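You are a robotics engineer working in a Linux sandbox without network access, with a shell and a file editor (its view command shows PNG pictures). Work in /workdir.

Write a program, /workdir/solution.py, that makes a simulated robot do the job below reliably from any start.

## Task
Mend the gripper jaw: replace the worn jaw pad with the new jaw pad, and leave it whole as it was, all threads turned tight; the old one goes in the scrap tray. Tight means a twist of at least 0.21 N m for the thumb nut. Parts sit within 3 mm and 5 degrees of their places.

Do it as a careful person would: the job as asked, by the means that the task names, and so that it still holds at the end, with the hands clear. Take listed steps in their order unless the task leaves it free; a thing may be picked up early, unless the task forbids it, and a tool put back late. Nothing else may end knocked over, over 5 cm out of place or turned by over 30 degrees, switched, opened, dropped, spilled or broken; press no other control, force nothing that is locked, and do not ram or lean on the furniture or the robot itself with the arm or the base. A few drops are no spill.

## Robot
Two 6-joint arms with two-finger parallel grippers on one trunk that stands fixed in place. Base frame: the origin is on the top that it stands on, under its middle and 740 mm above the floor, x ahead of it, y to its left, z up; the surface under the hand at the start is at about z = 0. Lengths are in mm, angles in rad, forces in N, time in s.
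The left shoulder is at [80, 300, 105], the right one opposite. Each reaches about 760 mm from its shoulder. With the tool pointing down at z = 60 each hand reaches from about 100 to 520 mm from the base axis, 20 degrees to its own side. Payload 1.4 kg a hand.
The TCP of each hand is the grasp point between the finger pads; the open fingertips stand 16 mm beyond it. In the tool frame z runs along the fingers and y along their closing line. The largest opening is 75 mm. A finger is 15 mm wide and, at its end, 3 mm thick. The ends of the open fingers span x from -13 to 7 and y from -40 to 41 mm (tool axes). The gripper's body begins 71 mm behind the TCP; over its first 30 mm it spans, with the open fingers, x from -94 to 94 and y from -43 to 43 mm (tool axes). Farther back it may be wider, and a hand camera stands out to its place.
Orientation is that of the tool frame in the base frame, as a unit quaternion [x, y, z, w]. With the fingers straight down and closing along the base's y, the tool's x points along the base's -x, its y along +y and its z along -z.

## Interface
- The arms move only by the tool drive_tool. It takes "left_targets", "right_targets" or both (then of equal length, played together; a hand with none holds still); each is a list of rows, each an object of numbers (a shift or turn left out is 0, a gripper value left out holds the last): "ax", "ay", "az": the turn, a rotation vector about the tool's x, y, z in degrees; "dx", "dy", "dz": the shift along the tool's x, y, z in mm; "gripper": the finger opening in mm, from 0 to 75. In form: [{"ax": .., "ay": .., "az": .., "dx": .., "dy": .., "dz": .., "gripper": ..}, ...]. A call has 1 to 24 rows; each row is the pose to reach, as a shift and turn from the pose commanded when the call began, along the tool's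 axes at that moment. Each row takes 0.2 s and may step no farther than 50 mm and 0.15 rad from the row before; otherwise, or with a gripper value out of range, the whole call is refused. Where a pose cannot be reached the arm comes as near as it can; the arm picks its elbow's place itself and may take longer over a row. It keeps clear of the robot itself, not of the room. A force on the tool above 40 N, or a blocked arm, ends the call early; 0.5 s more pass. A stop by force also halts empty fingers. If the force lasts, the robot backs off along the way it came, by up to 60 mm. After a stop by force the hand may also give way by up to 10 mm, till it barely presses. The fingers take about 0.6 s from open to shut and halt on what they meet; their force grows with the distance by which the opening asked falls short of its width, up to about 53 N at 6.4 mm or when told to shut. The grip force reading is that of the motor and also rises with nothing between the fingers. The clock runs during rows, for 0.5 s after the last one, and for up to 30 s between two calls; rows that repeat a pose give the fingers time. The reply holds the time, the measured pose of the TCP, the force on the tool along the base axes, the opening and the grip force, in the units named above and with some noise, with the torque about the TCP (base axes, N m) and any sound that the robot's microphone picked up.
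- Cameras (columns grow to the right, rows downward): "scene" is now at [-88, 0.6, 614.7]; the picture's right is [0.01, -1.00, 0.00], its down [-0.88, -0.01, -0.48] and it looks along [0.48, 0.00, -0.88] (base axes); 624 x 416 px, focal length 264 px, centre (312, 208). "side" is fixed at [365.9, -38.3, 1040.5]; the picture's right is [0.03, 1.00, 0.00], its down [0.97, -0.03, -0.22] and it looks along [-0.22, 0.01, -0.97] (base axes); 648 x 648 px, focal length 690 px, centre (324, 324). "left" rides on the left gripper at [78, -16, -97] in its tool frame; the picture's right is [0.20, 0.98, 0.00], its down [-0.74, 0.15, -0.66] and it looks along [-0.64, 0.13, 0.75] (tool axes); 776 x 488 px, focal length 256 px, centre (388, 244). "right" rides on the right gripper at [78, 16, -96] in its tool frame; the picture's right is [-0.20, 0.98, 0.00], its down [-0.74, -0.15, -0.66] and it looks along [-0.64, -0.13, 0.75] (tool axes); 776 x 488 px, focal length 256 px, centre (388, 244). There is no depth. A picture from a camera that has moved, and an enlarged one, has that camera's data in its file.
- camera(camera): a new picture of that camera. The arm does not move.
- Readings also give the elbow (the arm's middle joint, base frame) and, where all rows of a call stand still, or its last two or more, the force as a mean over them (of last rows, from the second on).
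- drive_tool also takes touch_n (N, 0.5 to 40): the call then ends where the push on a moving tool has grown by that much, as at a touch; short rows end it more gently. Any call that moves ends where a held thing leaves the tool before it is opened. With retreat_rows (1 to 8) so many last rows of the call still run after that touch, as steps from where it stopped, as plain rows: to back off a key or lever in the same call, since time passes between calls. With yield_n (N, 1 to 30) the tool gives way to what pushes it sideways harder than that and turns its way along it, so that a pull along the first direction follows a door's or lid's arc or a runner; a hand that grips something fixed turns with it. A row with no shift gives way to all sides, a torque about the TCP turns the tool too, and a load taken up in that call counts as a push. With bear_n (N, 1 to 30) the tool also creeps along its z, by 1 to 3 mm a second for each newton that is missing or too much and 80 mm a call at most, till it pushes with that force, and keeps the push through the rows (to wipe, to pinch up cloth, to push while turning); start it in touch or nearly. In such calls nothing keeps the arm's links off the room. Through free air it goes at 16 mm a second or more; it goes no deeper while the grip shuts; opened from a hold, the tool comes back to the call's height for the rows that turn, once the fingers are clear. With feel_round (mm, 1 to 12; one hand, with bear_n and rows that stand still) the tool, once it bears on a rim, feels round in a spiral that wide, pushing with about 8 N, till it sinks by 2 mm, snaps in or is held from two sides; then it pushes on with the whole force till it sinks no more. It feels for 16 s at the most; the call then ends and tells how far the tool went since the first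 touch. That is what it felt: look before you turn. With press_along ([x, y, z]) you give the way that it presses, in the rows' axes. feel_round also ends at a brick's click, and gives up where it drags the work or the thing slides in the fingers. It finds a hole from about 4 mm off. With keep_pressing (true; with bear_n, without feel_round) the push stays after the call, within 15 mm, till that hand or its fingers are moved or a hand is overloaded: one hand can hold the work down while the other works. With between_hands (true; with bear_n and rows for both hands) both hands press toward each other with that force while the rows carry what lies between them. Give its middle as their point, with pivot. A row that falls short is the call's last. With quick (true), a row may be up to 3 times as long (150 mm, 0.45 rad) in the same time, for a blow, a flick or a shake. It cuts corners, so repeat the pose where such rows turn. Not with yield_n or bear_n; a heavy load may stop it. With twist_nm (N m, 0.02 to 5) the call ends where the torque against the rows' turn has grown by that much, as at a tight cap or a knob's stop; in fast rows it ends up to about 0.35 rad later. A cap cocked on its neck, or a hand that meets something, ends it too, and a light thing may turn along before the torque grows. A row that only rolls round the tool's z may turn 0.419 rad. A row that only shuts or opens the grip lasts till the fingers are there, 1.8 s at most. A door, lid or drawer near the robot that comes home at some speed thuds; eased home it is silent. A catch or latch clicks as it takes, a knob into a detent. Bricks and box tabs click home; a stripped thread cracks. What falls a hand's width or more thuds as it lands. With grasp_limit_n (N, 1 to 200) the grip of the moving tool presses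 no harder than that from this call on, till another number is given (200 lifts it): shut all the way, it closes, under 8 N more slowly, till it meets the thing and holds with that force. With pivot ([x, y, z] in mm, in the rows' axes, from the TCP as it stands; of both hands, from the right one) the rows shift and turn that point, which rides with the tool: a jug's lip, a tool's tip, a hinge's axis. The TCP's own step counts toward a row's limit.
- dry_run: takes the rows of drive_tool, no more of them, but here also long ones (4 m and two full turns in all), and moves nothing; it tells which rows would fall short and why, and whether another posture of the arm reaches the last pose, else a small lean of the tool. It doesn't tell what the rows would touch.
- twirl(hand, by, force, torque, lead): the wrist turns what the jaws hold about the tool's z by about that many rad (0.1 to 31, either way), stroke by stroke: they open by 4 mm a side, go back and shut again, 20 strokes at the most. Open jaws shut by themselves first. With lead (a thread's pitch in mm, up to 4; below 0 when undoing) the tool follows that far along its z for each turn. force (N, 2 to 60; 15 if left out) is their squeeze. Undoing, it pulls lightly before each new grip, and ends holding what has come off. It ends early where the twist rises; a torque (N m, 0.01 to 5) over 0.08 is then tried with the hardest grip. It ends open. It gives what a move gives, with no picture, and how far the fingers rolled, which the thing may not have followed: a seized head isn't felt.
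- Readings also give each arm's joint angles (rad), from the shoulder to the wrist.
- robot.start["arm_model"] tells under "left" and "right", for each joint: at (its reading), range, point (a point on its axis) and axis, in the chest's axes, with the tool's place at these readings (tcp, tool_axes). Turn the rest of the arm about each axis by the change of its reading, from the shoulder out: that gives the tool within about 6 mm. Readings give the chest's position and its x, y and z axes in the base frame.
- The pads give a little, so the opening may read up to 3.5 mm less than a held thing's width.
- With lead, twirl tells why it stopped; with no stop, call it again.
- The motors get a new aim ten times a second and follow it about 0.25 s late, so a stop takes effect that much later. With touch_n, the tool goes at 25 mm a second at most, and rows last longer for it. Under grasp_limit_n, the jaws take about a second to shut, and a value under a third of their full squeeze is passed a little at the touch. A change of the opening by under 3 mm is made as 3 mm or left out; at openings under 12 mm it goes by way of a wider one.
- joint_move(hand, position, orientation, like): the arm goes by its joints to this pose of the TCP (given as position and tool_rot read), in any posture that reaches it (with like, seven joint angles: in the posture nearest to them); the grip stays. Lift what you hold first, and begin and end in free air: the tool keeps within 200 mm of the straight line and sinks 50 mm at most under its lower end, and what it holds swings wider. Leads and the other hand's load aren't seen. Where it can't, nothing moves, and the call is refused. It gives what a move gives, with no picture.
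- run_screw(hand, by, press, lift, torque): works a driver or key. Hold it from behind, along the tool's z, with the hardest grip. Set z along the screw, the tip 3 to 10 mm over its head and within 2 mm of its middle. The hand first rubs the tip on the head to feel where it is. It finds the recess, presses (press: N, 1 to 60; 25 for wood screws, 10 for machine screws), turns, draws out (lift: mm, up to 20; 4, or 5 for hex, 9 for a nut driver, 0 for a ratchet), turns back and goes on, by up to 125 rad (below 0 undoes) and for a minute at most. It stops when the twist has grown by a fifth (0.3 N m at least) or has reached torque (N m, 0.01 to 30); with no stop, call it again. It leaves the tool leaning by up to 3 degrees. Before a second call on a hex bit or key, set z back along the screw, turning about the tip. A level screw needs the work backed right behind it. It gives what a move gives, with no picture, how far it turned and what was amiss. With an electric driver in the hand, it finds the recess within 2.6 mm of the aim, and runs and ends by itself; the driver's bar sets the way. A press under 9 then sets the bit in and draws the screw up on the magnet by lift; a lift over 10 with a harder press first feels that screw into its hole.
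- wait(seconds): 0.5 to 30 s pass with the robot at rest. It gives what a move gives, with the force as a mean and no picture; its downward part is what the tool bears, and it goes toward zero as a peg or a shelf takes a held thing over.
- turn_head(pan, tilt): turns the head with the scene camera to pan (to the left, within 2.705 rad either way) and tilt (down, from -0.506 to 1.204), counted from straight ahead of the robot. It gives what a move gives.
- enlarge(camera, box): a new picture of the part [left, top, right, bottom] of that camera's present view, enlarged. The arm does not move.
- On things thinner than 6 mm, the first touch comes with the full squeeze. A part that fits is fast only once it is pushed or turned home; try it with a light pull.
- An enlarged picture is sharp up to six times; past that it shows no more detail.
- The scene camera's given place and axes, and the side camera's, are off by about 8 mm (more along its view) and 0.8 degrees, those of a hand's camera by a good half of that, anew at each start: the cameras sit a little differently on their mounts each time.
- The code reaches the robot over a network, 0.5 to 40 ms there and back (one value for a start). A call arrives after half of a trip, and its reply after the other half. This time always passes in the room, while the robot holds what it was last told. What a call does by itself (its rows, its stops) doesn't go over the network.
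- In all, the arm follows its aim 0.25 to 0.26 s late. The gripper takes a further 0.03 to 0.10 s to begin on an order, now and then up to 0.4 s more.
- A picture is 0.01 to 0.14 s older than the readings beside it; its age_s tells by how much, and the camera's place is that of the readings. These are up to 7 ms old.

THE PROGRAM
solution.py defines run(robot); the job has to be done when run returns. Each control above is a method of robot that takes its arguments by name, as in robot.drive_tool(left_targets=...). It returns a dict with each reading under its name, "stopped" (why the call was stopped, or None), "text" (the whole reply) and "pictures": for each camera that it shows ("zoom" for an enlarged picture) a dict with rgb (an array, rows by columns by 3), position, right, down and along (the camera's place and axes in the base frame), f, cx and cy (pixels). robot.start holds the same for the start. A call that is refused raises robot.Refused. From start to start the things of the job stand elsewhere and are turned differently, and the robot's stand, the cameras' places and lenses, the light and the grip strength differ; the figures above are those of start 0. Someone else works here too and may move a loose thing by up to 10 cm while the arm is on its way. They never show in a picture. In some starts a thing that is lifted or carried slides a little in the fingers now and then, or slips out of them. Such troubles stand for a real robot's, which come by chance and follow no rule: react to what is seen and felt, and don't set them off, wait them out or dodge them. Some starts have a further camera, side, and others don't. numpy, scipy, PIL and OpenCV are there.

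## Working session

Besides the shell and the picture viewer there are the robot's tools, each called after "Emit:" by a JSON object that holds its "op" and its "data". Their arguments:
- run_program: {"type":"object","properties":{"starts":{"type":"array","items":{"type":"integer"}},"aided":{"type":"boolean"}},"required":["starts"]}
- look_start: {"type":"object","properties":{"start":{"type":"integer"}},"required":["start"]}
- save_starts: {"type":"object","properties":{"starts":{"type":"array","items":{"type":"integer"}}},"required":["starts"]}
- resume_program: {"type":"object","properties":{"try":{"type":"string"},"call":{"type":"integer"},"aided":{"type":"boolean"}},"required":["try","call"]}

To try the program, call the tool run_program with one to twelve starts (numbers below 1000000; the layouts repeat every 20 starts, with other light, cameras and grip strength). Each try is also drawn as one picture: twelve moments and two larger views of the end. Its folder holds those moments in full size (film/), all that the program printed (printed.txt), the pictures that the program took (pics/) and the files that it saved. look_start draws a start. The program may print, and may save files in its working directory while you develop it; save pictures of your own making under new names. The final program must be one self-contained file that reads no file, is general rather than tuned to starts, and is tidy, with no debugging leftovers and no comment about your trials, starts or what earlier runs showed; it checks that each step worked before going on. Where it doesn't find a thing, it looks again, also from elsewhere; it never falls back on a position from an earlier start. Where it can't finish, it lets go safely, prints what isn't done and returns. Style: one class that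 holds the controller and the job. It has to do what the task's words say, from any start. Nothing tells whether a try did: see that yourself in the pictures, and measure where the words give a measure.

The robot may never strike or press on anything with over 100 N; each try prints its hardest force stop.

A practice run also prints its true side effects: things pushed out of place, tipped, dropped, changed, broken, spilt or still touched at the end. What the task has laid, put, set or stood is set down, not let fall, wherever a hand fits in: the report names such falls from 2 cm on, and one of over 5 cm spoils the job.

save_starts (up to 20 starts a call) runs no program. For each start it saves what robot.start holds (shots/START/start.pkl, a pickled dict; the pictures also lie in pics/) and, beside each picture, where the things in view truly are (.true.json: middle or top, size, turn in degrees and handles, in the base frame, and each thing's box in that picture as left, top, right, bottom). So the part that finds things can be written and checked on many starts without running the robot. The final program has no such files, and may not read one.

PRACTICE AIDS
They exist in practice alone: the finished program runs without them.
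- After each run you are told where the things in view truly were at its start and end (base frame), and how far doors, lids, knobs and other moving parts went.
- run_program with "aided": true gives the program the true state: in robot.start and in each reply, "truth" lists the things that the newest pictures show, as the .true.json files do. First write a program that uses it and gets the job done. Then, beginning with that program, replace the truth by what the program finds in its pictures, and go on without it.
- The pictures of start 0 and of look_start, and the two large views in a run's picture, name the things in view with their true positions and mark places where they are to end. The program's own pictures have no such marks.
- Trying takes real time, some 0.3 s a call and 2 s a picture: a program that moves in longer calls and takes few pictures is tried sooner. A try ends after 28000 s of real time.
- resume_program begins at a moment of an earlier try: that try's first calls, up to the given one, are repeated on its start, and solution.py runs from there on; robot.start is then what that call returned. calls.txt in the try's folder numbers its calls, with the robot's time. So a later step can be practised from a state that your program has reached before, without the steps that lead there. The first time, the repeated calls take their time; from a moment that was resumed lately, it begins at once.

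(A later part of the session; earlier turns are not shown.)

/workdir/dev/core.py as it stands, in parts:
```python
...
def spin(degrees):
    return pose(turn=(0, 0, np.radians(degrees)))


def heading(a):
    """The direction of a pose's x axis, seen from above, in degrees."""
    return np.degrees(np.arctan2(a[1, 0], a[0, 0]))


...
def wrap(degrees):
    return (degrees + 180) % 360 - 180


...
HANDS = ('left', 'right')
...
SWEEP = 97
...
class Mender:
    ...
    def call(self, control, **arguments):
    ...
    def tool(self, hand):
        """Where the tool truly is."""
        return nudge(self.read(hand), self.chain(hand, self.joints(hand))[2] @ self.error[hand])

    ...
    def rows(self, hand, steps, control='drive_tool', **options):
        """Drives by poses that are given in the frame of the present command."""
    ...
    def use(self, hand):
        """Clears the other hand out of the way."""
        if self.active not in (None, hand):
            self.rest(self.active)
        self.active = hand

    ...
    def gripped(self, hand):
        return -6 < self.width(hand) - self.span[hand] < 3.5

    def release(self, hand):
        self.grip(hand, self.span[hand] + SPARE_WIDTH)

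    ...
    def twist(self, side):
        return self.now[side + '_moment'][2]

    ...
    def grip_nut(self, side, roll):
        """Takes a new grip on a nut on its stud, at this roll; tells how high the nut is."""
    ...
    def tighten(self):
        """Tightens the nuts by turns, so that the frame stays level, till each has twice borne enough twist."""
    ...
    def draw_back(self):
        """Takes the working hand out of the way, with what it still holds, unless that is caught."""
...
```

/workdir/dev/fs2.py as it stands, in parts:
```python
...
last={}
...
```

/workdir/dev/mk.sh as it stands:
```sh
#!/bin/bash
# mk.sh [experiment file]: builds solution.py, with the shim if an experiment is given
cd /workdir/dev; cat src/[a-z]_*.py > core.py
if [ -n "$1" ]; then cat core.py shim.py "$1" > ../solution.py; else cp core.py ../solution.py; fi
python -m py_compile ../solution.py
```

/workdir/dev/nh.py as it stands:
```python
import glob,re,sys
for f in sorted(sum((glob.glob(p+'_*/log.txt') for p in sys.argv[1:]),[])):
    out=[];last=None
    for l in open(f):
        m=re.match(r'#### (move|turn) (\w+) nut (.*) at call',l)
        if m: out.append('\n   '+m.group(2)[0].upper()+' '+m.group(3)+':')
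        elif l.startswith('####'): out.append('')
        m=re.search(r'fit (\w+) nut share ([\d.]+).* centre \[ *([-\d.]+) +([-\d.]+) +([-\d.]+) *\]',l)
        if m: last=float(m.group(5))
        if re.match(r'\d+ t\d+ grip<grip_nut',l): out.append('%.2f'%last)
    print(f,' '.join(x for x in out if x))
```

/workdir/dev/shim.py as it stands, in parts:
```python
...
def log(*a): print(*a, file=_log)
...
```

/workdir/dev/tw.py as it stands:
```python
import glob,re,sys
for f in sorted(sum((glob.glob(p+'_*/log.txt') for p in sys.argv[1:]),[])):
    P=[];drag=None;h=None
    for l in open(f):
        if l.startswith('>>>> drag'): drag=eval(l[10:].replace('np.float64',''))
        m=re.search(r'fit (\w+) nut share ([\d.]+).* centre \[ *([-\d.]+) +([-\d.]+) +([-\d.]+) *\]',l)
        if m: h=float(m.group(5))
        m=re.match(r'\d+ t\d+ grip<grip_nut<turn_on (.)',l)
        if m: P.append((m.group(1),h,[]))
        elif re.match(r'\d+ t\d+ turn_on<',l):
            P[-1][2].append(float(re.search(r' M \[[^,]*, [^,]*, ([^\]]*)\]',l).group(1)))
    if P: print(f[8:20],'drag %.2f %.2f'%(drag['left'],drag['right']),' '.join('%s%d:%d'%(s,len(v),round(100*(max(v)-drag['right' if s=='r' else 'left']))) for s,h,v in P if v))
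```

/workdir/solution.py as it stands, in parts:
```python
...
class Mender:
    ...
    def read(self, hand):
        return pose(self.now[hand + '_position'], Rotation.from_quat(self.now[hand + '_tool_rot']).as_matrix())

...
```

```bash
cd /workdir/dev; python tw.py ../runs/051; python nh.py ../runs/051 | grep -v 'table\|home' | head -60; grep -B12 -A3 '!!!!' ../runs/051_start449/log.txt | cut -c1-330
```

```text
051_start442 drag 0.10 0.08 l11:-2 r11:6 l11:11 r11:16 l4:37 r10:42 l6:41 r3:43
051_start443 drag 0.06 0.07 l11:4 r11:9 l11:15 r11:5 l3:22 r11:21 l5:36 r8:41 l5:42 r3:45
051_start444 drag 0.09 0.08 l11:2 r11:5 l11:4 r11:6 l11:14 r11:24 l11:42 r7:43 l5:40 r7:42
051_start445 drag 0.08 0.09 l11:1 r11:6 l11:1 r11:7 l11:11 r11:18 l11:33 r6:50 l6:43 r6:45
051_start446 drag 0.07 0.07 l11:7 r11:3 l11:16 r11:20 l5:35 r7:42 l6:50 r8:46
051_start447 drag 0.05 0.07 l11:6 r5:21 l11:12 r2:33 l11:19 r3:45 l7:40 r3:48 l11:23 r3:44 l2:46 r3:48 l2:43
051_start448 drag 0.10 0.11 l11:5 r11:0 l7:16 r11:-1 l2:16 r11:7 l2:24 r11:22 l4:42 r11:48 l4:44 r5:40
051_start449 drag 0.08 0.07 l11:0 r11:6 l11:9 r9:26 l11:20 r3:35 l11:38 r4:49 l5:45
051_start450 drag 0.09 0.07 l11:-3 r11:4 l11:4 r11:5 l11:3 r11:11 l11:17 r11:22 l6:40 r8:47 l8:41 r9:48
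051_start451 drag 0.07 0.08 l11:6 r11:0 l11:9 r11:5 l8:22 r11:11 l6:29 r11:12 l2:31 r11:38 l8:51 r11:28 l8:46 r5:50 l8:41 r5:43
051_start452 drag 0.10 0.08 l11:8 r11:16 l11:34 r7:43 l4:40 r8:53
051_start453 drag 0.07 0.08 l11:6 r11:6 l11:14 r11:23 l11:8 r2:25 l1:42 r6:43 l2:43 r6:41
../runs/051_start442/log.txt 
   L run down: 61.46 61.06 60.36 59.56 58.82 58.25 57.64 57.10 56.12 55.85 54.84 54.02 
   R run down: 61.52 61.35 60.48 60.09 58.91 58.15 57.62 56.82 56.37 55.28 54.75 
   L tight: 54.02 54.26 53.87 54.03 53.60 53.90 53.71 53.74
../runs/051_start443/log.txt 
   L run down: 61.32 61.04 60.37 59.81 59.16 58.37 57.73 56.82 56.39 55.79 55.18 54.15 
   R run down: 61.85 61.20 60.42 59.66 58.80 58.47 57.59 57.05 56.24 55.50 54.62 
   L tight: 54.33 54.63 54.11 54.41 54.50 53.86 53.95 53.95 54.10 53.84
../runs/051_start444/log.txt 
   L run down: 61.24 61.19 60.29 59.69 58.65 58.11 57.09 56.63 55.57 54.96 54.64 
   R run down: 61.49 61.15 60.30 59.82 58.91 58.39 57.56 56.93 56.27 55.34 54.68 
   L tight: 54.03 54.15 53.77 53.73 53.88 53.73 53.71 53.79 53.51 54.01
../runs/051_start445/log.txt 
   L run down: 61.79 61.20 60.33 59.70 59.28 58.22 57.79 57.03 56.22 55.82 54.52 
   R run down: 61.63 60.98 60.49 59.61 59.09 58.56 57.70 57.30 56.68 55.43 55.05 53.90 
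   L tight: 54.15 53.85 54.37 54.02 54.02 53.86 54.02 53.41 53.76 53.42
../runs/051_start446/log.txt 
   L run down: 61.66 61.10 60.48 59.59 59.06 58.10 57.54 56.89 56.26 55.38 54.79 54.08 
   R run down: 61.52 60.88 60.16 59.57 59.01 58.30 57.46 56.71 56.20 55.54 54.80 54.08 
   L tight: 53.92 53.98 53.93 53.98 53.68 53.69 53.83 53.60
../runs/051_start447/log.txt 
   L run down: 61.48 60.77 60.07 59.31 58.75 57.89 57.34 56.56 55.70 55.28 54.66 
   R run down: 61.84 61.58 60.76 59.89 59.55 58.50 57.80 57.01 56.42 55.87 54.79 54.41 
   L tight: 53.91 54.13 53.74 53.94 53.77 54.54 53.70 54.00 53.37 54.26 53.35 54.20 53.34
../runs/051_start448/log.txt 
   L run down: 61.63 61.08 60.24 59.53 59.02 58.27 57.60 56.98 56.32 55.41 54.79 54.22 
   R run down: 61.67 60.92 59.99 59.50 58.59 58.10 57.37 56.68 55.82 55.18 54.45 
   L tight: 53.92 54.26 53.75 54.22 53.60 53.81 53.75 53.65 53.63 53.67 53.83 53.68
../runs/051_start449/log.txt 
   L run down: 61.08 60.82 60.22 59.49 59.02 58.20 57.40 57.03 56.13 55.12 54.61 
   R run down: 62.01 61.37 60.42 59.71 58.98 58.67 57.68 57.05 56.83 55.86 55.28 54.20 
   L tight: 54.16 54.30 54.07 53.96 53.66 54.00 54.09 53.97 53.79
../runs/051_start450/log.txt 
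   L run down: 61.34 60.74 60.10 59.39 58.71 58.08 57.41 56.70 55.96 55.41 54.57 
   R run down: 61.68 61.38 60.40 59.80 59.10 58.19 57.67 56.80 56.32 55.53 54.56 
   L tight: 53.93 54.38 53.69 54.44 53.55 54.08 53.71 53.66 53.49 53.97 53.54 54.07
../runs/051_start451/log.txt 
   L run down: 61.59 60.94 60.18 59.48 58.76 58.15 57.39 56.83 56.19 55.43 54.83 54.07 
   R run down: 61.54 60.80 60.26 59.64 58.89 58.24 57.50 56.91 56.16 55.29 54.45 
   L tight: 54.02 54.52 53.98 54.29 53.75 54.09 53.76 53.97 53.77 53.79 53.77 53.69 53.72 53.45 53.55 53.28
../runs/051_start452/log.txt 
   L run down: 61.68 60.99 60.48 59.43 58.94 58.10 57.40 56.95 56.25 55.52 54.85 54.21 
   R run down: 61.79 61.34 60.65 60.03 59.09 58.57 57.70 57.14 56.53 56.01 55.14 54.25 
   L tight: 53.89 54.32 54.15 54.08 53.94 53.99
../runs/051_start453/log.txt 
   L run down: 61.97 61.45 60.50 59.86 59.24 58.42 57.66 57.16 56.44 55.61 54.87 53.96 
   R run down: 61.68 61.18 60.44 59.47 59.09 58.45 57.63 57.15 56.38 55.76 54.86 53.80 
   L tight: 54.06 53.88 53.82 53.96 53.63 53.55 53.62 53.76 53.56 54.00
333 t523 rise<take<move l x2 {'touch_n': 20} at [287.47 123.34  87.2 ] yaw 91 sl 20 F [3.5, -1.6, -2.1] M [-0.08, -0.05, -0.01] w 28.4 
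334 t523 rise<take<move l x1 {'touch_n': 20} at [287.52 123.52  94.18] yaw 91 sl 20 F [-2.1, 1.4, -4.1] M [-0.05, -0.07, -0.01] w 28.4 
      [336:0] look fit fixture share 0.90 moved [ 0.15  0.28 -0.52] [ 0.18 -0.24 -0.03]
      [336:1] match_along fit worn pad share 0.94 moved [ 0.18 -1.42 -0.35] [ 0.7  -0.11 -0.33] centre [287.2  118.54  83.24] tilt 1 [ 1.12 -0.96] yaw 0.2 
337 t527 cruise<bring<bring l x11  at [ 298.36 -166.72   96.23] yaw 90 sl 21 F [-2.3, 3.4, -2.5] M [-0.14, -0.02, -0.03] w 28.4 
      [339:0] look fit fixture share 0.00 moved [0. 0. 0.] [0. 0. 0.]
      [339:1] look fit fixture share 0.00 moved [0. 0. 0.] [0. 0. 0.]
      [339:2] match_along fit tray share 1.00 moved [ 3.52 -5.2   8.54] [-0.85 -0.62  0.06] centre [ 302.85 -177.23   25.68] tilt 1 [-0.62  0.85] yaw 0.3 
      [341:0] look fit fixture share 0.00 moved [0. 0. 0.] [0. 0. 0.]
      [341:1] look fit fixture share 0.00 moved [0. 0. 0.] [0. 0. 0.]
      [341:2] match_along fit worn pad share 0.95 moved [0.13 0.16 0.08] [ 0.16 -0.12 -0.33] centre [ 298.52 -171.45   85.03] tilt 0 [-0.38 -0.29] yaw -0.2 
342 t530 line<settle<hover l x2 {'touch_n': 15} at [ 300.53 -170.95   52.86] yaw 91 sl 21 F [-0.7, 2.5, -1.7] M [-0.01, -0.01, 0.01] w 28.4 stopped in row 2 (left hand): the force on the tool changed by as much as was asked; the commanded pose now lies on the row's line, as far along as th
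!!!! mishap worn pad the worn pad was stopped on its way down
#### mishap at call 342
343 t532 rise<draw_back<recover l x2 {'touch_n': 15} at [ 300.65 -169.86   92.2 ] yaw 91 sl 21 F [0.1, 0.5, -1.2] M [-0.01, -0.01, 0.0] w 28.4 
344 t538 cruise<rest<draw_back l x23  at [278.24 372.03 112.35] yaw -166 sl 4 F [-2.0, -1.6, -0.7] M [-0.07, -0.06, -0.03] w 28.4 
```

View /workdir/runs/051_start449/film.png

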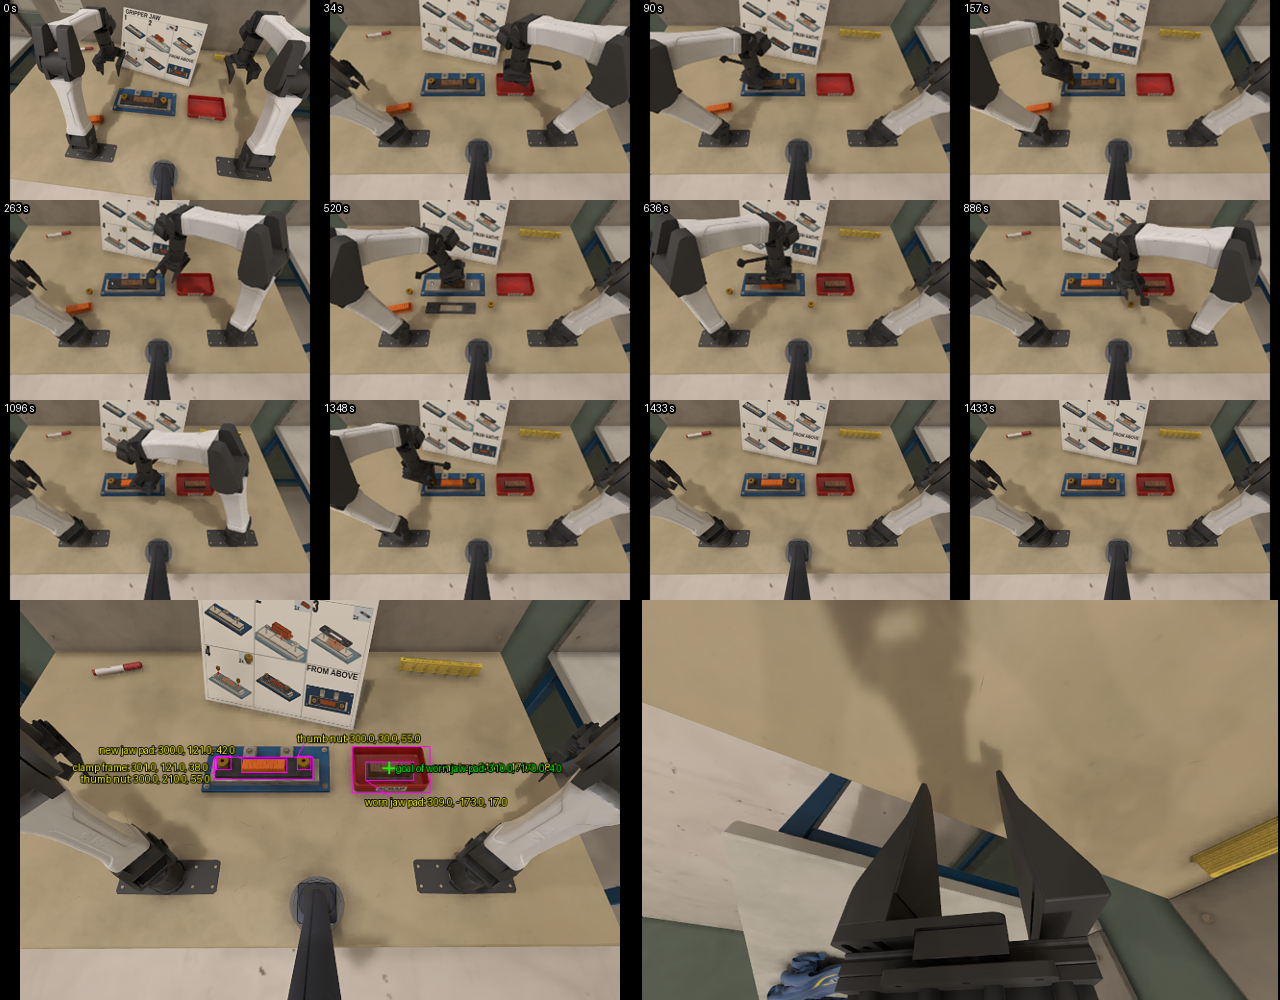

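```bash
cd /workdir/dev; grep 'tight at call' ../runs/051_start447/log.txt ../runs/051_start453/log.txt ../runs/051_start451/log.txt; cat > x26.py <<'EOF'
class X(Dev):
    keep = 0; depth = {}; last = {}
    def nut(s, side):
        s.call('camera', camera=side)
        t = s.tr['things'] if isinstance(s.tr, dict) else s.tr
        n = min((x for x in t if x['name'] == 'thumb nut'), key=lambda x: np.linalg.norm(np.array(x['centre']) - s.tool(side)[:3, 3]))
        s.depth[side] = s.depth.get(side, 0) - wrap(n['yaw'] - s.last.get(side, n['yaw']))
        s.last[side] = n['yaw']; s.frame = [(x['centre'], x['yaw']) for x in t if x['name'] == 'clamp frame']
        return n
    def turn_on(s, side, limit, by=4, count=11, roll=SWEEP, rows=5):
        s.use(side); h = s.grip_nut(side, roll); n = s.nut(side); h0 = heading(s.tool(side)); out = [f"h{h:.2f} [{s.depth[side]:.0f}]"]; firmest = 0
        for _ in range(count):
            if not s.gripped(side): break
            r = s.rows(side, [spin(by)] * rows); tw = s.twist(side) - np.sign(by) * s.drag[side]; n = s.nut(side)
            out.append(f"{wrap(h0 - heading(s.tool(side))):.0f}/{s.depth[side]:.0f}/{tw:.2f}" + ('' if n['centre'][2] == 55 else f"z{n['centre'][2]:.0f}"))
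            firmest = max(firmest, tw)
            if firmest >= limit or n['centre'][2] > 55.5: break
        s.release(side); s.z = n['centre'][2]
        log('>>>> PROBE', side, ' '.join(out), s.frame)
        return firmest
def run(robot):
    K = int(os.getcwd().split('start')[-1]); L = [l for l in open(f'/workdir/runs/051_start{K}/log.txt') if 'turn left nut tight' in l][0]
    s = X(robot, f'/workdir/runs/051_start{K}/state_{int(L.split()[-1])}.pkl')
    s.tighten(); log('>>>> PROBE full')
    for side in HANDS: s.turn_on(side, 9)
    log('>>>> PROBE undo')
    for side in HANDS: s.turn_on(side, 9, -4, 5, -SWEEP)
    for side in HANDS:
        s.z = 55
        while s.z < 55.5: s.turn_on(side, 9, -16, 12, -SWEEP, 3)
    s.draw_back()
EOF
./mk.sh x26.py
```

```text
../runs/051_start447/log.txt:#### turn left nut tight at call 719
../runs/051_start453/log.txt:#### turn left nut tight at call 746
../runs/051_start451/log.txt:#### turn left nut tight at call 923
```

Emit:
{"op": "resume_program", "data": {"try": "051_start447", "call": 719, "aided": true}}

```text
start 447: the program ran to its end; ended at 1759 s after 655 calls; force stops 0; side effects: none; picture: runs/052_start447/film.png
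truly, at the start (base frame, mm): new jaw pad middle [212.0, 393.0, 13.0], turned -170.0 degrees; clamp frame middle [200.0, 70.0, 38.0], turned -90.0 degrees; thumb nut middle [200.0, 160.0, 55.0], turned -90.0 degrees; thumb nut middle [200.0, -20.0, 55.0], turned -90.0 degrees; worn jaw pad middle [200.0, 70.0, 42.0], turned -90.0 degrees; jaw scrap top [210.0, -220.0, 4.0], turned -90.0 degrees; leaflet middle [505.0, 121.0, 133.0], turned -82.0 degrees; folding rule middle [570.0, -410.0, 17.0], turned -97.0 degrees; scrap tray middle [210.0, -220.0, 18.0], turned -90.0 degrees; marker pen middle [570.0, 540.0, 9.0], turned -75.0 degrees
truly, at the end (base frame, mm): new jaw pad middle [200.0, 71.0, 42.0], turned 90.0 degrees; clamp frame middle [200.0, 70.0, 38.0], turned -91.0 degrees; thumb nut middle [200.0, 160.0, 56.0], turned -122.0 degrees; thumb nut middle [200.0, -20.0, 56.0], turned -165.0 degrees; worn jaw pad middle [208.0, -221.0, 17.0], turned -90.0 degrees; jaw scrap top [210.0, -220.0, 4.0], turned -90.0 degrees; scrap tray middle [210.0, -220.0, 18.0], turned -90.0 degrees; folding rule middle [570.0, -410.0, 17.0], turned -97.0 degrees; marker pen middle [570.0, 540.0, 9.0], turned -75.0 degrees
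The nuts bear 0.44 and 0.51 N m.
```

Emit:
{"op": "resume_program", "data": {"try": "051_start453", "call": 746, "aided": true}}

```text
start 453: the program ran to its end; ended at 1621 s after 514 calls; force stops 0; side effects: none; picture: runs/053_start453/film.png
truly, at the start (base frame, mm): new jaw pad middle [135.0, 64.0, 13.0], turned 10.0 degrees; clamp frame middle [300.0, -80.0, 38.0], turned -90.0 degrees; thumb nut middle [300.0, 10.0, 55.0], turned -90.0 degrees; thumb nut middle [300.0, -170.0, 55.0], turned -90.0 degrees; worn jaw pad middle [300.0, -80.0, 42.0], turned -90.0 degrees; jaw scrap top [310.0, -370.0, 4.0], turned -90.0 degrees; scrap tray middle [310.0, -370.0, 18.0], turned -90.0 degrees; leaflet middle [580.0, -153.0, 133.0], turned -97.0 degrees; marker pen middle [670.0, 390.0, 9.0], turned -75.0 degrees; folding rule middle [670.0, -560.0, 17.0], turned -97.0 degrees
truly, at the end (base frame, mm): new jaw pad middle [300.0, -81.0, 42.0], turned 90.0 degrees; clamp frame middle [299.0, -81.0, 38.0], turned -90.0 degrees; thumb nut middle [300.0, 10.0, 56.0], turned -104.0 degrees; thumb nut middle [300.0, -170.0, 56.0], turned -171.0 degrees; worn jaw pad middle [313.0, -371.0, 17.0], turned 90.0 degrees; jaw scrap top [310.0, -370.0, 4.0], turned -90.0 degrees; scrap tray middle [310.0, -370.0, 18.0], turned -90.0 degrees
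The nuts bear 0.44 and 0.48 N m.
```

```bash
cd /workdir/runs; for d in 052_start447 053_start453; do echo $d; grep '>>>> \(PROBE\|DEPTH\)\|!!!!' $d/log.txt | cut -c12-; done
```

```text
052_start447
left h42.01 [0] 3/2/0.00 7/6/-0.01 11/10/0.04 15/14/0.02 19/18/0.00 23/22/0.04 27/26/0.07 31/29/0.00 35/33/0.06 39/37/-0.02 43/41/0.00 [([201.0, 70.0, 38.0], -90.0)]
right h41.97 [0] 3/3/0.09 7/7/0.12 10/10/0.14 14/13/0.17 18/17/0.21 21/19/0.22 [([201.0, 70.0, 38.0], -90.0)]
left h41.90 [41] 3/43/0.10 7/48/0.10 11/51/0.08 15/55/0.09 19/59/0.08 23/63/0.06 26/67/0.10 30/71/0.09 34/75/0.12 38/79/0.12 42/83/0.15 [([201.0, 70.0, 38.0], -90.0)]
right h42.12 [19] 2/19/0.16 5/20/0.24 8/21/0.32 [([201.0, 70.0, 38.0], -90.0)]
left h41.66 [83] 3/85/0.14 6/88/0.13 10/91/0.17 14/95/0.15 18/98/0.19 22/102/0.19 26/106/0.18 29/109/0.23 33/113/0.24 37/116/0.26 41/119/0.27 [([201.0, 70.0, 38.0], -90.0)]
right h42.11 [21] 3/21/0.09 6/22/0.22 9/22/0.37 12/23/0.45 [([201.0, 70.0, 38.0], -90.0)]
left h41.68 [119] 3/119/0.11 7/119/0.12 9/120/0.24 13/122/0.30 16/125/0.41 [([201.0, 70.0, 38.0], -90.0)]
right h41.98 [23] 3/25/0.10 6/29/0.01 11/32/0.07z54 15/34/-0.06z54 19/36/0.01z54 22/39/0.04z54 26/43/0.02z54 30/47/0.07z54 35/51/0.02z54 39/54/0.03z54 42/58/0.07z54 [([201.0, 70.0, 38.0], -90.0)]
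left h41.88 [125] 2/125/0.26 [([201.0, 70.0, 38.0], -90.0)]
right h41.56 [58] 1/58/0.23 6/58/0.08 10/58/0.08 13/58/0.36 16/58/0.54 [([201.0, 70.0, 38.0], -90.0)]
left h41.63 [125] 2/125/0.24 5/125/0.19 10/125/0.12 14/126/0.16 16/126/0.34 19/126/0.56 [([201.0, 70.0, 38.0], -90.0)]
right h41.69 [58] 2/58/0.21 6/58/0.14 10/58/0.12 13/58/0.35 16/58/0.51 [([201.0, 70.0, 38.0], -90.0)]
left h41.70 [126] 2/127/0.25 6/127/0.27 10/127/0.19 14/127/0.27 17/127/0.28 20/127/0.44 [([201.0, 70.0, 38.0], -90.0)]
full
left h41.54 [127] 1/127/0.27 5/127/0.27 9/128/0.25 14/127/0.12 17/128/0.28 20/128/0.50 23/130/0.54 27/132/0.53 32/133/0.42 36/133/0.41 41/134/0.34 [([201.0, 70.0, 38.0], -90.0)]
right h41.84 [58] 2/58/0.24 6/58/0.19 10/58/0.10 13/58/0.32 15/58/0.51 19/58/0.61 23/58/0.52 28/58/0.48 32/58/0.39 38/58/0.12 41/58/0.22 [([201.0, 70.0, 38.0], -90.0)]
undo
left h42.04 [134] -1/133/-0.22 -4/132/-0.36 -8/132/-0.31 -13/132/-0.22 -18/132/-0.13 [([201.0, 70.0, 38.0], -90.0)]
right h41.94 [58] -2/58/-0.22 -4/57/-0.42 -7/57/-0.55 -12/57/-0.40 -16/57/-0.34 [([201.0, 70.0, 38.0], -90.0)]
left h41.94 [132] -13/120/-0.30 -29/103/-0.26 -46/87/-0.20 -62/71/-0.20 -78/54/-0.10 -94/38/-0.09 -111/22/-0.08 -127/6/-0.07 -143/-10/-0.06 -158/-26/-0.02 -174/-42/-0.05 170/-58/-0.03 [([200.0, 70.0, 38.0], -89.0)]
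left h42.24 [-58] -15/-73/-0.04 -31/-88/0.02 -47/-104/-0.06 -63/-120/0.01 -79/-136/0.03 -95/-152/0.02z56 [([200.0, 70.0, 38.0], -89.0)]
right h41.87 [56] -15/43/-0.03z54 -31/27/-0.01 -47/12/-0.02 -63/-4/-0.03 -79/-21/-0.03 -95/-36/-0.03 -111/-53/0.01 -127/-68/0.03 -143/-84/0.05 -159/-100/0.00 -175/-117/-0.02 169/-132/0.01 [([199.0, 70.0, 38.0], -90.0)]
right h42.26 [-132] -15/-147/0.00 -31/-163/0.00 -47/-179/0.06 -63/-195/0.06 -79/-211/-0.02 -95/-227/0.04 -111/-243/0.04 -127/-258/-0.06 -143/-275/0.04z56 [([200.0, 70.0, 38.0], -91.0)]
053_start453
left h41.97 [0] 3/3/0.00 7/7/0.01 12/11/0.01 15/15/-0.01 19/19/0.02 23/23/0.02 27/27/0.00 31/31/0.00 35/35/0.03 39/39/0.06 43/43/0.01 [([300.0, -81.0, 38.0], -90.0)]
right h41.87 [0] 3/3/-0.02 7/7/0.03 12/11/0.00 15/14/-0.01 19/18/0.03 23/22/0.02 27/26/0.05 31/30/0.04 35/34/0.01 39/38/0.01 43/42/0.04 [([300.0, -81.0, 38.0], -90.0)]
left h41.88 [43] 3/46/0.01 7/50/0.07 11/53/0.00 15/57/0.02 19/58/0.03 23/62/0.06 26/65/0.13 30/68/0.04 34/72/0.06 38/75/0.13 42/79/0.13 [([300.0, -81.0, 38.0], -90.0)]
right h41.96 [42] 3/45/0.04 7/49/0.06 11/53/0.01 14/56/0.07 18/60/0.08 22/64/0.13 26/68/0.14 30/72/0.15 33/75/0.17 37/79/0.21 41/83/0.23 [([300.0, -81.0, 38.0], -90.0)]
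left h41.77 [79] 2/81/0.19 6/81/0.13 11/81/0.04 14/81/0.18 17/84/0.21 21/87/0.23 25/90/0.32 28/93/0.30 32/96/0.40 [([300.0, -81.0, 38.0], -90.0)]
right h41.83 [83] 3/83/0.00 5/83/0.15 9/85/0.24 13/87/0.23 16/90/0.34 20/94/0.32 24/97/0.42 [([300.0, -81.0, 38.0], -90.0)]
left h42.01 [96] 1/97/0.26 4/98/0.44 [([300.0, -81.0, 38.0], -90.0)]
right h41.87 [97] 1/97/0.32 5/98/0.34 9/98/0.24 14/98/0.16 18/98/0.08 21/98/0.22 24/98/0.37 28/101/0.48 [([300.0, -81.0, 38.0], -90.0)]
full
left h41.74 [98] 1/98/0.27 4/99/0.36 8/101/0.46 11/104/0.71 16/105/0.47 20/105/0.41 24/105/0.34 29/106/0.24 34/106/0.11 37/106/0.34 40/106/0.41 [([300.0, -81.0, 38.0], -90.0)]
right h41.81 [101] 1/101/0.37 4/103/0.45 8/103/0.43 12/103/0.38 17/103/0.22 22/103/0.21 26/104/0.24 29/104/0.32 31/104/0.43 35/106/0.64 39/107/0.54 [([300.0, -81.0, 38.0], -90.0)]
undo
left h41.53 [106] -3/106/-0.09 -5/106/-0.24 -8/105/-0.40 -12/101/-0.37 -16/97/-0.33 [([300.0, -81.0, 38.0], -90.0)]
right h41.95 [107] -2/107/-0.25 -6/106/-0.11 -10/106/-0.10 -14/106/-0.14 -17/105/-0.30 [([300.0, -81.0, 38.0], -90.0)]
left h41.97 [97] -13/97/-0.16 -29/84/-0.24 -45/67/-0.19 -62/51/-0.13 -78/35/-0.06 -94/18/-0.15 -110/2/-0.17 -126/-14/0.01 -143/-30/0.00 -159/-47/0.02 -175/-63/0.04 169/-79/0.03 [([299.0, -81.0, 38.0], -90.0)]
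left h42.24 [-80] -16/-95/0.04 -32/-111/0.04 -48/-127/0.02 -63/-142/0.00 -79/-158/0.02 -95/-174/0.02 -111/-190/0.03z56 [([299.0, -81.0, 38.0], -90.0)]
right h41.86 [105] -15/90/0.03 -31/74/-0.01 -48/58/0.04 -63/42/0.01 -80/26/0.03 -95/10/0.02 -111/-6/0.00 -128/-22/0.00 -143/-38/0.06 -159/-54/0.02 -176/-70/0.05 168/-86/0.02 [([299.0, -81.0, 38.0], -90.0)]
right h42.16 [-86] -15/-101/0.02 -31/-117/0.01 -47/-133/0.04 -63/-149/-0.02 -79/-165/0.06 -95/-181/0.09z56 [([299.0, -81.0, 38.0], -90.0)]
```

```bash
cd /workdir/dev; ./mk.sh; cd ..; wc -l solution.py; awk 'length>120' solution.py | wc -l; python -m pyflakes solution.py 2>&1 | head; grep -n 'open(\|pickle\|truth\|print(\|^class \|import ' solution.py; grep -n '#' solution.py; python - <<'EOF'
import ast,re
s=open('/workdir/solution.py').read(); t=ast.parse(s)
names=[n.name for n in ast.walk(t) if isinstance(n,ast.FunctionDef)]
names+=[x.id for n in t.body if isinstance(n,ast.Assign) for tg in n.targets for x in ast.walk(tg) if isinstance(x,ast.Name)]
print('unused:',[n for n in names if len(re.findall(r'\b'+n+r'\b',s))<2])
EOF
sed -n 40,170p dev/src/a_geometry.py
```

```text
1678 solution.py
0
python3.13: No module named pyflakes
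5:from contextlib import suppress
6:from functools import lru_cache
7:from itertools import product
8:from types import SimpleNamespace
10:import cv2
11:import numpy as np
12:from numpy.linalg import inv as inverse
13:from scipy.spatial import ConvexHull
14:from scipy.spatial.transform import Rotation
583:class Mender:
1544:                print('The nuts bear {left:.2f} and {right:.2f} N m.'.format(**borne))
1648:                print(f'Mishap: {mishap}.')
1669:            print('The jaw is mended.')
1674:            print(f'Stopped: {reason}. Not done:', '; '.join(f'{name} {state}' for name, state in steps))
16:# Rough colours of the materials, compared as brightness, red-green and yellow-blue on a log scale.
551:# Errors of an arm's readings: six joint offsets, two sags, the base's place, and play at the tool.
555:# Balls (x, y, z, radius) in the tool's frame that cover the hand.
561:# The heights at which a nut is seen as it starts on its thread and as it meets the frame.
565:# The way of the hand, ahead and up, that rolls a pad from its head onto its side.
567:# How far a thing may be from where it is thought to be: shifts and turns in its own axes.
603:    # ---- The arms
876:    # ---- Seeing
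1166:    # ---- Handling
1436:    # ---- The thumb nuts
1547:    # ---- The job
unused: ['__init__']
    return Rotation.from_matrix(a[:3, :3]).as_rotvec()


def gap(a, b):
    """The shift and turn, in base axes, that lead from pose a to pose b."""
    return np.r_[b[:3, 3] - a[:3, 3], rotvec(b[:3, :3] @ a[:3, :3].T)]


def nudge(a, step):
    return pose(a[:3, 3] + step[:3], pose(turn=step[3:])[:3, :3] @ a[:3, :3])


def raised(a, by):
    return pose((0, 0, by)) @ a


def spin(degrees):
    return pose(turn=(0, 0, np.radians(degrees)))


def heading(a):
    """The direction of a pose's x axis, seen from above, in degrees."""
    return np.degrees(np.arctan2(a[1, 0], a[0, 0]))


def tilt(a):
    return np.degrees(np.arccos(np.clip(a[2, 2], -1, 1)))


def slant(tool):
    """How far a tool's fingers point away from straight down, in degrees."""
    return 180 - tilt(tool)


def wrap(degrees):
    return (degrees + 180) % 360 - 180


def downward(position, yaw, lean=0):
    """A tool pose with the fingers down, the camera toward yaw and the hand leaning that way."""
    return pose(position) @ spin(yaw) @ pose(turn=(np.pi, 0, 0)) @ pose(turn=(0, -np.radians(lean), 0))


def squared(offset):
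    """The nearest pose in the tool's frame with a thing, or a rail of it, square between the fingers."""
    up = offset[:3, 2] * [1, 0, 1] / np.linalg.norm(offset[[0, 2], 2])
    across = np.array([0, np.copysign(1, offset[1, 0]), 0])
    return pose((offset[0, 3], RAIL * round(offset[1, 3] / RAIL), offset[2, 3]),
                np.column_stack([across, np.cross(up, across), up]))


def solid(points, paint, traced=True):
    """A convex solid; one that is not traced only hides what lies behind it."""
    points = np.asarray(points, float)
    hull = ConvexHull(points)
    edges = [(*sorted(set(hull.simplices[i]) & set(hull.simplices[j])), i, j)
             for i, near in enumerate(hull.neighbors) for j in near
             if i < j and hull.equations[i, :3] @ hull.equations[j, :3] < 1 - 1e-9]
    edges = np.array(edges)
    middle = (points.min(0) + points.max(0)) / 2
    return dict(points=points, planes=np.unique(hull.equations.round(7), axis=0), ends=edges[:, :2],
                faces=hull.equations[edges[:, 2:]], paint=PAINT[paint], traced=traced,
                middle=middle, radius=np.linalg.norm(points - middle, axis=1).max())


def block(x, y, z, paint, bevel=0.0, traced=True):
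    """A box between the given limits, with its edges bevelled."""
    corners = np.array([(a, b, c) for a in x for b in y for c in z], float)
    if bevel:
        inward = np.sign(corners.mean(0) - corners) * bevel
        corners = np.vstack([corners + inward * keep for keep in 1 - np.eye(3)])
    return solid(corners, paint, traced)


def drum(x, y, radius, z, paint, traced=True):
    angles = np.arange(28) * 2 * np.pi / 28
    return solid([(x + radius * np.cos(a), y + radius * np.sin(a), h) for a in angles for h in z],
                 paint, traced)


def wire(shapes, spacing):
    """Points along the edges of some solids."""
    points = np.vstack([np.linspace(a, b, 2 + int(np.linalg.norm(a - b) / spacing))
                        for shape in shapes for a, b in shape['points'][shape['ends']]])
    return points[np.unique((points / spacing).round(), axis=0, return_index=True)[1]]


def cells(points):
    """The places of points in a map of the work area that has a cell for each millimetre."""
    return np.clip(points[..., :2] + MAP_ORIGIN, 0, np.array(MAP_SIZE) - 1).astype(np.int32)


def cover(chart, points, value):
    cv2.fillConvexPoly(chart, cv2.convexHull(cells(points)[:, ::-1].copy()), value)


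def lookup(chart, points):
    return chart[tuple(np.moveaxis(cells(points), -1, 0))]


def headroom(relief, points):
    """How far a set of points stays above a map of heights."""
    return (points[..., 2] - lookup(relief, points)).min(-1)


@lru_cache
def hand_points(opening):
    """Points on the edges of the fingers and, with a margin, of the gripper's body, the camera and the wrist."""
    fingers = [shape for shape in finger_shapes(opening) if shape['traced']]
    section = ((-100, -110), (-100, -48), (-55, -37), (8, -50), (8, -110))
    body = [solid([(x, side * (opening / 2 + 27), z) for x, z in section for side in (1, -1)], 'finger'),
            block((0, 103), (-35, 35), (-135, -88), 'finger'), drum(-44, 0, 75, (-230, -148), 'finger')]
    return np.vstack([wire(fingers, 3), wire(body, 8)])


def finger_shapes(opening):
    tip = np.array([[5.4, 0, 16], [-4.5, 0, 16], [6.3, 2.5, 16.2]])
    knee = np.array([[-15.2, -0.1, 4.5], [6.3, 8, -14.8], [6, -0.2, 7.7]])
    root = np.array([[-62.6, 2.8, -49.7], [7.6, 24.2, -55], [-1.3, 2, -55]])
    shapes = [block((-100, 12), (-75, 75), (-110, -54), 'finger', traced=False)]
    for side in (1, -1):
        for points in (np.vstack([tip, knee]), np.vstack([knee, root])):
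            shapes.append(solid((points + [0, opening / 2, 0]) * [1, side, 1], 'finger'))
    shapes += [block((-66, -25), (side * opening / 2 - 28, side * opening / 2 + 28), (-60, -47), 'finger',
                     traced=False) for side in (1, -1)]
    return shapes
```

```bash
cd /workdir; cat dev/src/b_vision.py
```

```text
def camera_pose(picture):
    return pose(picture['position'], rotvec(np.transpose([picture[k] for k in ('right', 'down', 'along')])))


def dulled(picture):
    """A picture with the glints on brass painted over."""
    red, green, blue = np.moveaxis(picture['rgb'], -1, 0)
    glint = (red > 245) & (green > 185) & (blue < 0.65 * green)
    return dict(picture, rgb=np.where(glint[..., None], np.uint8(PAINTS['brass']), picture['rgb']))


def project(picture, points):
    """Pixels of points that are given in the camera's frame."""
    return points[..., :2] / points[..., 2:] * picture['f'] + [picture['cx'], picture['cy']]


def shows(picture, points):
    ahead = carry(inverse(picture['pose']), points)
    pixels = project(picture, ahead)
    return (ahead[:, 2] > 0).all() and (pixels > 0).all() and (pixels < picture['rgb'].shape[1::-1]).all()


def rays(picture, pixels):
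    flat = (np.asarray(pixels, float) - [picture['cx'], picture['cy']]) / picture['f']
    return np.concatenate([flat, np.ones(flat.shape[:-1] + (1,))], axis=-1)


def cast(bodies, directions):
    """Depth and paint of what each ray from the camera meets first."""
    depth = np.full(len(directions), np.inf)
    paint = np.zeros(len(directions), int)
    for shapes, at in bodies.values():
        eye = inverse(at)[:3, 3]
        along = directions @ at[:3, :3]
        unit = along / np.linalg.norm(along, axis=1, keepdims=True)
        for shape in shapes:
            to = shape['middle'] - eye
            near = np.flatnonzero(to @ to - (unit @ to) ** 2 < shape['radius'] ** 2)
            if not len(near):
                continue
            slope = along[near] @ shape['planes'][:, :3].T
            slope[slope == 0] = 1e-12
            reach = -(shape['planes'][:, :3] @ eye + shape['planes'][:, 3]) / slope
            enter = np.where(slope < 0, reach, -np.inf).max(1)
            leave = np.where(slope > 0, reach, np.inf).min(1)
            hit = (enter < leave) & (enter > 0) & (enter < depth[near])
            depth[near[hit]], paint[near[hit]] = enter[hit], shape['paint']
    return depth, paint


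def in_view(picture, bodies):
    """Some bodies, and the hands as they stood for a picture, in the camera's frame."""
    return {name: (shapes, inverse(picture['pose']) @ at)
            for name, (shapes, at) in {**picture['hands'], **bodies}.items()}


def outline(picture, bodies, moving, spacing):
    """Points on the visible outlines of the moving bodies, in the camera's frame, with their outward
    normals in the picture and the colour contrast that is to be expected across them."""
    bodies = in_view(picture, bodies)
    found = [np.zeros((0, 6))]
    for shapes, at in (bodies[name] for name in moving):
        eye = np.append(inverse(at)[:3, 3], 1)
        for shape in shapes:
            front = shape['faces'] @ eye > 0
            ends = shape['ends'][front[:, 0] != front[:, 1]]
            if not shape['traced'] or not len(ends):
                continue
            corners = carry(at, shape['points'])
            a, b = corners[ends[:, 0]], corners[ends[:, 1]]
            length = np.linalg.norm(b - a, axis=1) * picture['f'] / np.maximum((a + b)[:, 2] / 2, 60)
            count = np.ceil(np.clip(length / spacing, 0.5, 150)).astype(int)
            edge = np.repeat(np.arange(len(ends)), count)
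            share = (np.arange(len(edge)) - np.repeat(np.cumsum(count) - count, count) + 0.5) / count[edge]
            across = np.cross(a, b)[edge]
            across *= -np.sign(across @ corners.mean(0))[:, None]
            found.append(np.column_stack([a[edge] + (b - a)[edge] * share[:, None], across[:, :2],
                                          np.full(len(edge), shape['paint'])]))
    found = np.vstack(found)
    found = found[found[:, 2] > 25]
    pixels = project(picture, found[:, :3])
    height, width = picture['rgb'].shape[:2]
    inside = ((pixels > 4) & (pixels < [width - 4, height - 4])).all(1)
    found, pixels = found[inside], pixels[inside]
    normals = found[:, 3:5] / np.linalg.norm(found[:, 3:5], axis=1, keepdims=True)
    depth, paint = (x.reshape(4, -1) for x in cast(bodies, rays(
        picture, np.vstack([pixels + k * normals for k in (-0.05, 0.05, -2.5, 2.5)]))))
    seen = ((depth[0] > found[:, 2] - 3) & (depth[1] > found[:, 2] - 0.5) & (paint[0] == found[:, 5])
            & (paint[0] != paint[1]) & (paint[2] == paint[0]) & (paint[3] == paint[1]))
    contrast = SHADES[paint[1]] - SHADES[paint[0]]
    seen &= np.linalg.norm(contrast, axis=1) > 0.4
    return found[seen, :3], normals[seen], contrast[seen]


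def profiles(picture, pixels, normals, contrast, stride, half):
    """How well each place along each normal matches its expected edge, and the edge strength."""
    blurred = picture.setdefault('blurred', {})
    if stride not in blurred:
        blurred[stride] = cv2.GaussianBlur(picture['rgb'].astype(np.float32), (0, 0), 0.65 * stride)
    steps = np.arange(-half - 2, half + 3) * stride
    lines = pixels[:, None] + steps[None, :, None] * normals[:, None] - 0.5
    sideways = (normals[:, ::-1] * [1, -1])[:, None] * 1.3 * stride
    colour = sum(cv2.remap(blurred[stride], (lines + k * sideways).astype(np.float32), None, cv2.INTER_LINEAR,
                           borderMode=cv2.BORDER_REPLICATE) for k in (-1, 0, 1)) / 3
    shade = np.log(colour + 12) @ OPPONENT.T
    jump = shade[:, 4:] - shade[:, :-4]
    size = np.linalg.norm(contrast, axis=1)[:, None]
    along = np.einsum('nsc,nc->ns', jump, contrast) / size
    agreement = np.clip(along / (np.linalg.norm(jump, axis=2) + 0.03), 0, 1)
    match = np.clip(along / (0.6 * size), 0, 1) * agreement ** 2
    strength = np.linalg.norm(colour[:, 3:-1] - colour[:, 1:-3], axis=2)
    return match, strength


def coarse_step(slope, match, spread, state, sigma):
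    """The motion, sought by sampling, that puts most outline points on matching edges."""
    random = np.random.default_rng(0)
    pick = slice(None, None, 1 + len(slope) // 350)
    slope, match = slope[pick], np.ascontiguousarray(match[pick], np.float32)
    mean, scatter = np.zeros(6), np.diag(spread ** 2) * 1.5
    for blur in (4, 3, 2.2, 1.6, 1.2, 1, 0.8):
        wide = cv2.GaussianBlur(cv2.dilate(match, np.ones((1, 2 * int(blur / 2) + 1))), (21, 1), blur)
        wide[:, [0, -1]] = 0
        tries = random.multivariate_normal(mean, scatter, 1200, method='cholesky')
        places = np.clip(tries @ slope.T + 40.5, 0, 80).astype(int)
        score = wide[np.arange(len(slope)), places].mean(1) - 0.002 * (((state + tries) / sigma) ** 2).sum(1)
        best = tries[np.argsort(score)[-40:]]
        mean, scatter = best.mean(0), 1.6 * np.cov(best.T) + np.diag(spread ** 2) * 1e-4
    return mean


def fine_step(slope, match, strength, state, sigma):
    """A robust least-squares step onto the nearest edges, the share of points that then lie on one,
    and the step's covariance."""
    index = np.arange(len(slope))
    peak = (strength[:, 1:-1] >= strength[:, :-2]) & (strength[:, 1:-1] > strength[:, 2:])
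    worth = peak * match[:, 1:-1] * np.sqrt(strength[:, 1:-1]) * np.exp(-np.arange(-5, 6) ** 2 / 40)
    at = worth.argmax(1) + 1
    before, top, after = (strength[index, at + k] for k in (-1, 0, 1))
    offset = at - 6 + np.clip(0.5 * (before - after) / np.minimum(before - 2 * top + after, -1e-6), -1, 1)
    trust = np.where((worth.max(1) > 0) & (match[index, at] > 0.15), np.minimum(2 * match[index, at], 1), 0)
    step = np.zeros(6)
    for scale in (3, 2, 1.5, 1, 1):
        weight = trust / (1 + ((offset - slope @ step) / scale) ** 2) / 9
        normal = slope.T @ (slope * weight[:, None]) + np.diag(sigma ** -2)
        step = np.linalg.solve(normal, slope.T @ (weight * offset) - state / sigma ** 2)
    found = (trust > 0) & (np.abs(offset - slope @ step) < 2)
    return step, found.sum() / max(len(found), 60), inverse(normal)


def fit(pictures, bodies, moving, frame, sigma):
    """Moves some bodies as one until their outlines lie on the pictures' edges.

    The motion is sought along and about the axes of frame, with the given standard deviations. Returns
    the motion, the share of the outline that was found in the pictures, and the motion's covariance."""
    sigma = np.asarray(sigma, float)
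    state, spread = np.zeros(6), sigma
    motion, share, doubt = np.eye(4), 0.0, np.diag(sigma ** 2)
    for coarse in (True, True, False, False, False):
        moved = {name: (shapes, motion @ at if name in moving else at) for name, (shapes, at) in bodies.items()}
        rows = []
        for picture in pictures:
            points, normals, contrast = outline(picture, moved, moving, 8 if coarse else 5)
            if len(points) < 4:
                continue
            axes = inverse(picture['pose']) @ frame @ pose(state[:3])
            pull = np.column_stack([normals, -(normals * points[:, :2]).sum(1) / points[:, 2]])
            pull *= picture['f'] / points[:, 2:]
            slope = np.hstack([pull @ axes[:3, :3], np.cross(points - axes[:3, 3], pull) @ axes[:3, :3]])
            span = 3 * np.percentile(np.linalg.norm(slope * spread, axis=1), 80)
            stride, half = (int(np.clip(np.ceil(span / 40), 1, 8)), 40) if coarse else (1, 6)
            rows.append((slope / stride, *profiles(picture, project(picture, points), normals, contrast,
                                                   stride, half)))
        if not rows:
            return np.eye(4), 0.0, np.diag(sigma ** 2)
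        slope, match, strength = (np.vstack(part) for part in zip(*rows))
        if coarse:
            step, spread = coarse_step(slope, match, spread, state, sigma), spread * 0.35
        else:
            step, share, doubt = fine_step(slope, match, strength, state, sigma)
        state = state + step
        motion = frame @ pose(state[:3], state[3:]) @ inverse(frame)
    return motion, share, doubt


def classify(rgb):
    """The paint of each pixel, with the table as the measure of the light; hue tells brown from shadows."""
    shade = np.log(rgb + 12.0) @ OPPONENT.T
    table = np.linalg.norm(shade - SHADES[PAINT['table']], axis=2) < 0.7
    if table.sum() > 500:
        shade += SHADES[PAINT['table']] - np.median(shade[table], axis=0)
    paints = np.linalg.norm((shade[:, :, None] - SHADES[:-1]) * [0.6, 1, 1], axis=3).argmin(2)
    by_hue = np.take([PAINT['table'], PAINT['brown'], PAINT['red']], np.digitize(shade[..., 1], (0.36, 1)))
    return np.where(paints == PAINT['brown'], by_hue, paints)


def top_view(picture, height):
    """The work area seen from above, as if all of it lay at this height: its points and their paints."""
    x, y = np.meshgrid(np.arange(-60, 620, GRID), np.arange(-600, 600, GRID), indexing='ij')
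    points = np.dstack([x, y, np.full(x.shape, height)])
    ahead = carry(inverse(picture['pose']), points)
    ahead[..., 2] = np.maximum(ahead[..., 2], 1)
    pixels = (project(picture, ahead) - 0.5).astype(np.float32)
    seen = ((pixels >= 0) & (pixels <= np.array(picture['rgb'].shape[1::-1]) - 1)).all(2)
    return points, np.where(seen, classify(cv2.remap(picture['rgb'], pixels, None, cv2.INTER_LINEAR)), -1)


def candidates(picture, kind, allowed):
    """The three level poses at which a patch of a thing's paint and size best stands out from its surroundings."""
    points, paints = top_view(picture, kind.level)
    mask, size = (paints == PAINT[kind.paint]).astype(np.float32), kind.size
    reach = int(np.hypot(*size) / 2 / GRID) + 8
    u, v = np.mgrid[-reach:reach + 1, -reach:reach + 1] * GRID
    yaws = [0] if size[0] == size[1] else range(-90, 90, 6)
    scores = []
    for c, s in zip(np.cos(np.radians(yaws)), np.sin(np.radians(yaws))):
        beyond = np.maximum(np.abs(c * u + s * v) - size[0] / 2, np.abs(c * v - s * u) - size[1] / 2)
        inside, around = beyond < 0, (beyond > 4) & (beyond < 16)
        scores.append(cv2.filter2D(mask, -1, (inside / inside.sum() - around / around.sum()).astype(np.float32)))
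    score, best = np.max(scores, axis=0) * allowed(points), np.argmax(scores, axis=0)
    found = []
    while len(found) < 3 and score.max() > 0.15:
        peak = np.unravel_index(score.argmax(), score.shape)
        found.append(pose((*points[peak][:2], 0)) @ spin(yaws[best[peak]]))
        score[np.linalg.norm(points - points[peak], axis=2) < min(max(size) * 0.8, 180)] = 0
    return found


def silhouette(picture, bodies, paint):
    """A measure for points that are meant to lie on a thing of this paint: 1 where the picture shows
    that paint, down to -1 at a given distance from it, and in between where known bodies hide them."""
    small = cv2.resize(picture['rgb'], None, fx=1 / 3, fy=1 / 3, interpolation=cv2.INTER_AREA)
    height, width = small.shape[:2]
    pixels = 3 * np.dstack(np.meshgrid(np.arange(width), np.arange(height))).reshape(-1, 2) + 1.5
    depth, known = (x.reshape(height, width) for x in cast(in_view(picture, bodies), rays(picture, pixels)))
    other = (classify(small) != PAINT[paint]) | (known == PAINT[paint]) | (known == PAINT['finger'])
    away = np.minimum(cv2.distanceTransform(other.astype(np.uint8), cv2.DIST_L2, 3), width) * 3 / picture['f']
    away, depth = np.pad(away, 1), np.pad(depth, 1)

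    def measure(points, distance):
        ahead = np.maximum(carry(inverse(picture['pose']), points), (-np.inf, -np.inf, 1))
        column, row = np.moveaxis(np.clip(project(picture, ahead) / 3 + 1, 0, [width + 1, height + 1]), -1, 0)
        cell, far = (row.astype(int), column.astype(int)), ahead[..., 2]
        return np.where(far < depth[cell] + 4, 1 - 2 * np.minimum(away[cell] * far / distance, 1), 0.3)
    return measure


def likely_poses(silhouettes, relief, kind, near):
    """The poses in which a thing rests low on something and fits into its silhouettes, with their scores.

    One is sought, by hill climbing, for each way that it lies flat and each that it leans; the best is first."""
    random, points, found = np.random.default_rng(0), kind.wire - kind.core, []
    arms = np.hypot(*np.abs(points).max(0)[[[1, 0, 0], [2, 2, 1]]])
    relief = cv2.erode(relief, np.ones((5, 5)))
    for roll, leans in product(np.radians(kind.rests), (False, True)):
        turns = Rotation.from_euler('yxz', random.normal((roll, 0, 0), (0.4 * leans, 0.15 * leans, 9), (900, 3)))
        places = random.normal(near, 18 + arms[2] / 6, (900, 3))
        for stride in np.geomspace(10, 0.5, 14):
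            clouds = points @ turns.inv().as_matrix()
            places[:, 2] -= headroom(relief, clouds + places[:, None])
            clouds += places[:, None]
            score = np.mean([measure(clouds, 3 + 2 * stride).mean(1) for measure in silhouettes], axis=0)
            parents = np.repeat(np.argsort(clouds[..., 2].mean(1) / 300 - score)[:10], 24)
            steps = random.normal(0, stride, (240, 7)) * random.random((240, 1)) * (np.arange(240) % 24 > 0)[:, None]
            places = places[parents] + steps[:, :3]
            turns = (Rotation.from_euler('z', steps[:, 6:] / arms[2]) * turns[parents]
                     * Rotation.from_rotvec(leans * steps[:, 3:6] / arms))
        found.append((score[parents[0]], pose(places[0], turns[0].as_matrix()) @ pose(-kind.core), leans))
    return sorted(found, key=lambda option: -option[0])
```

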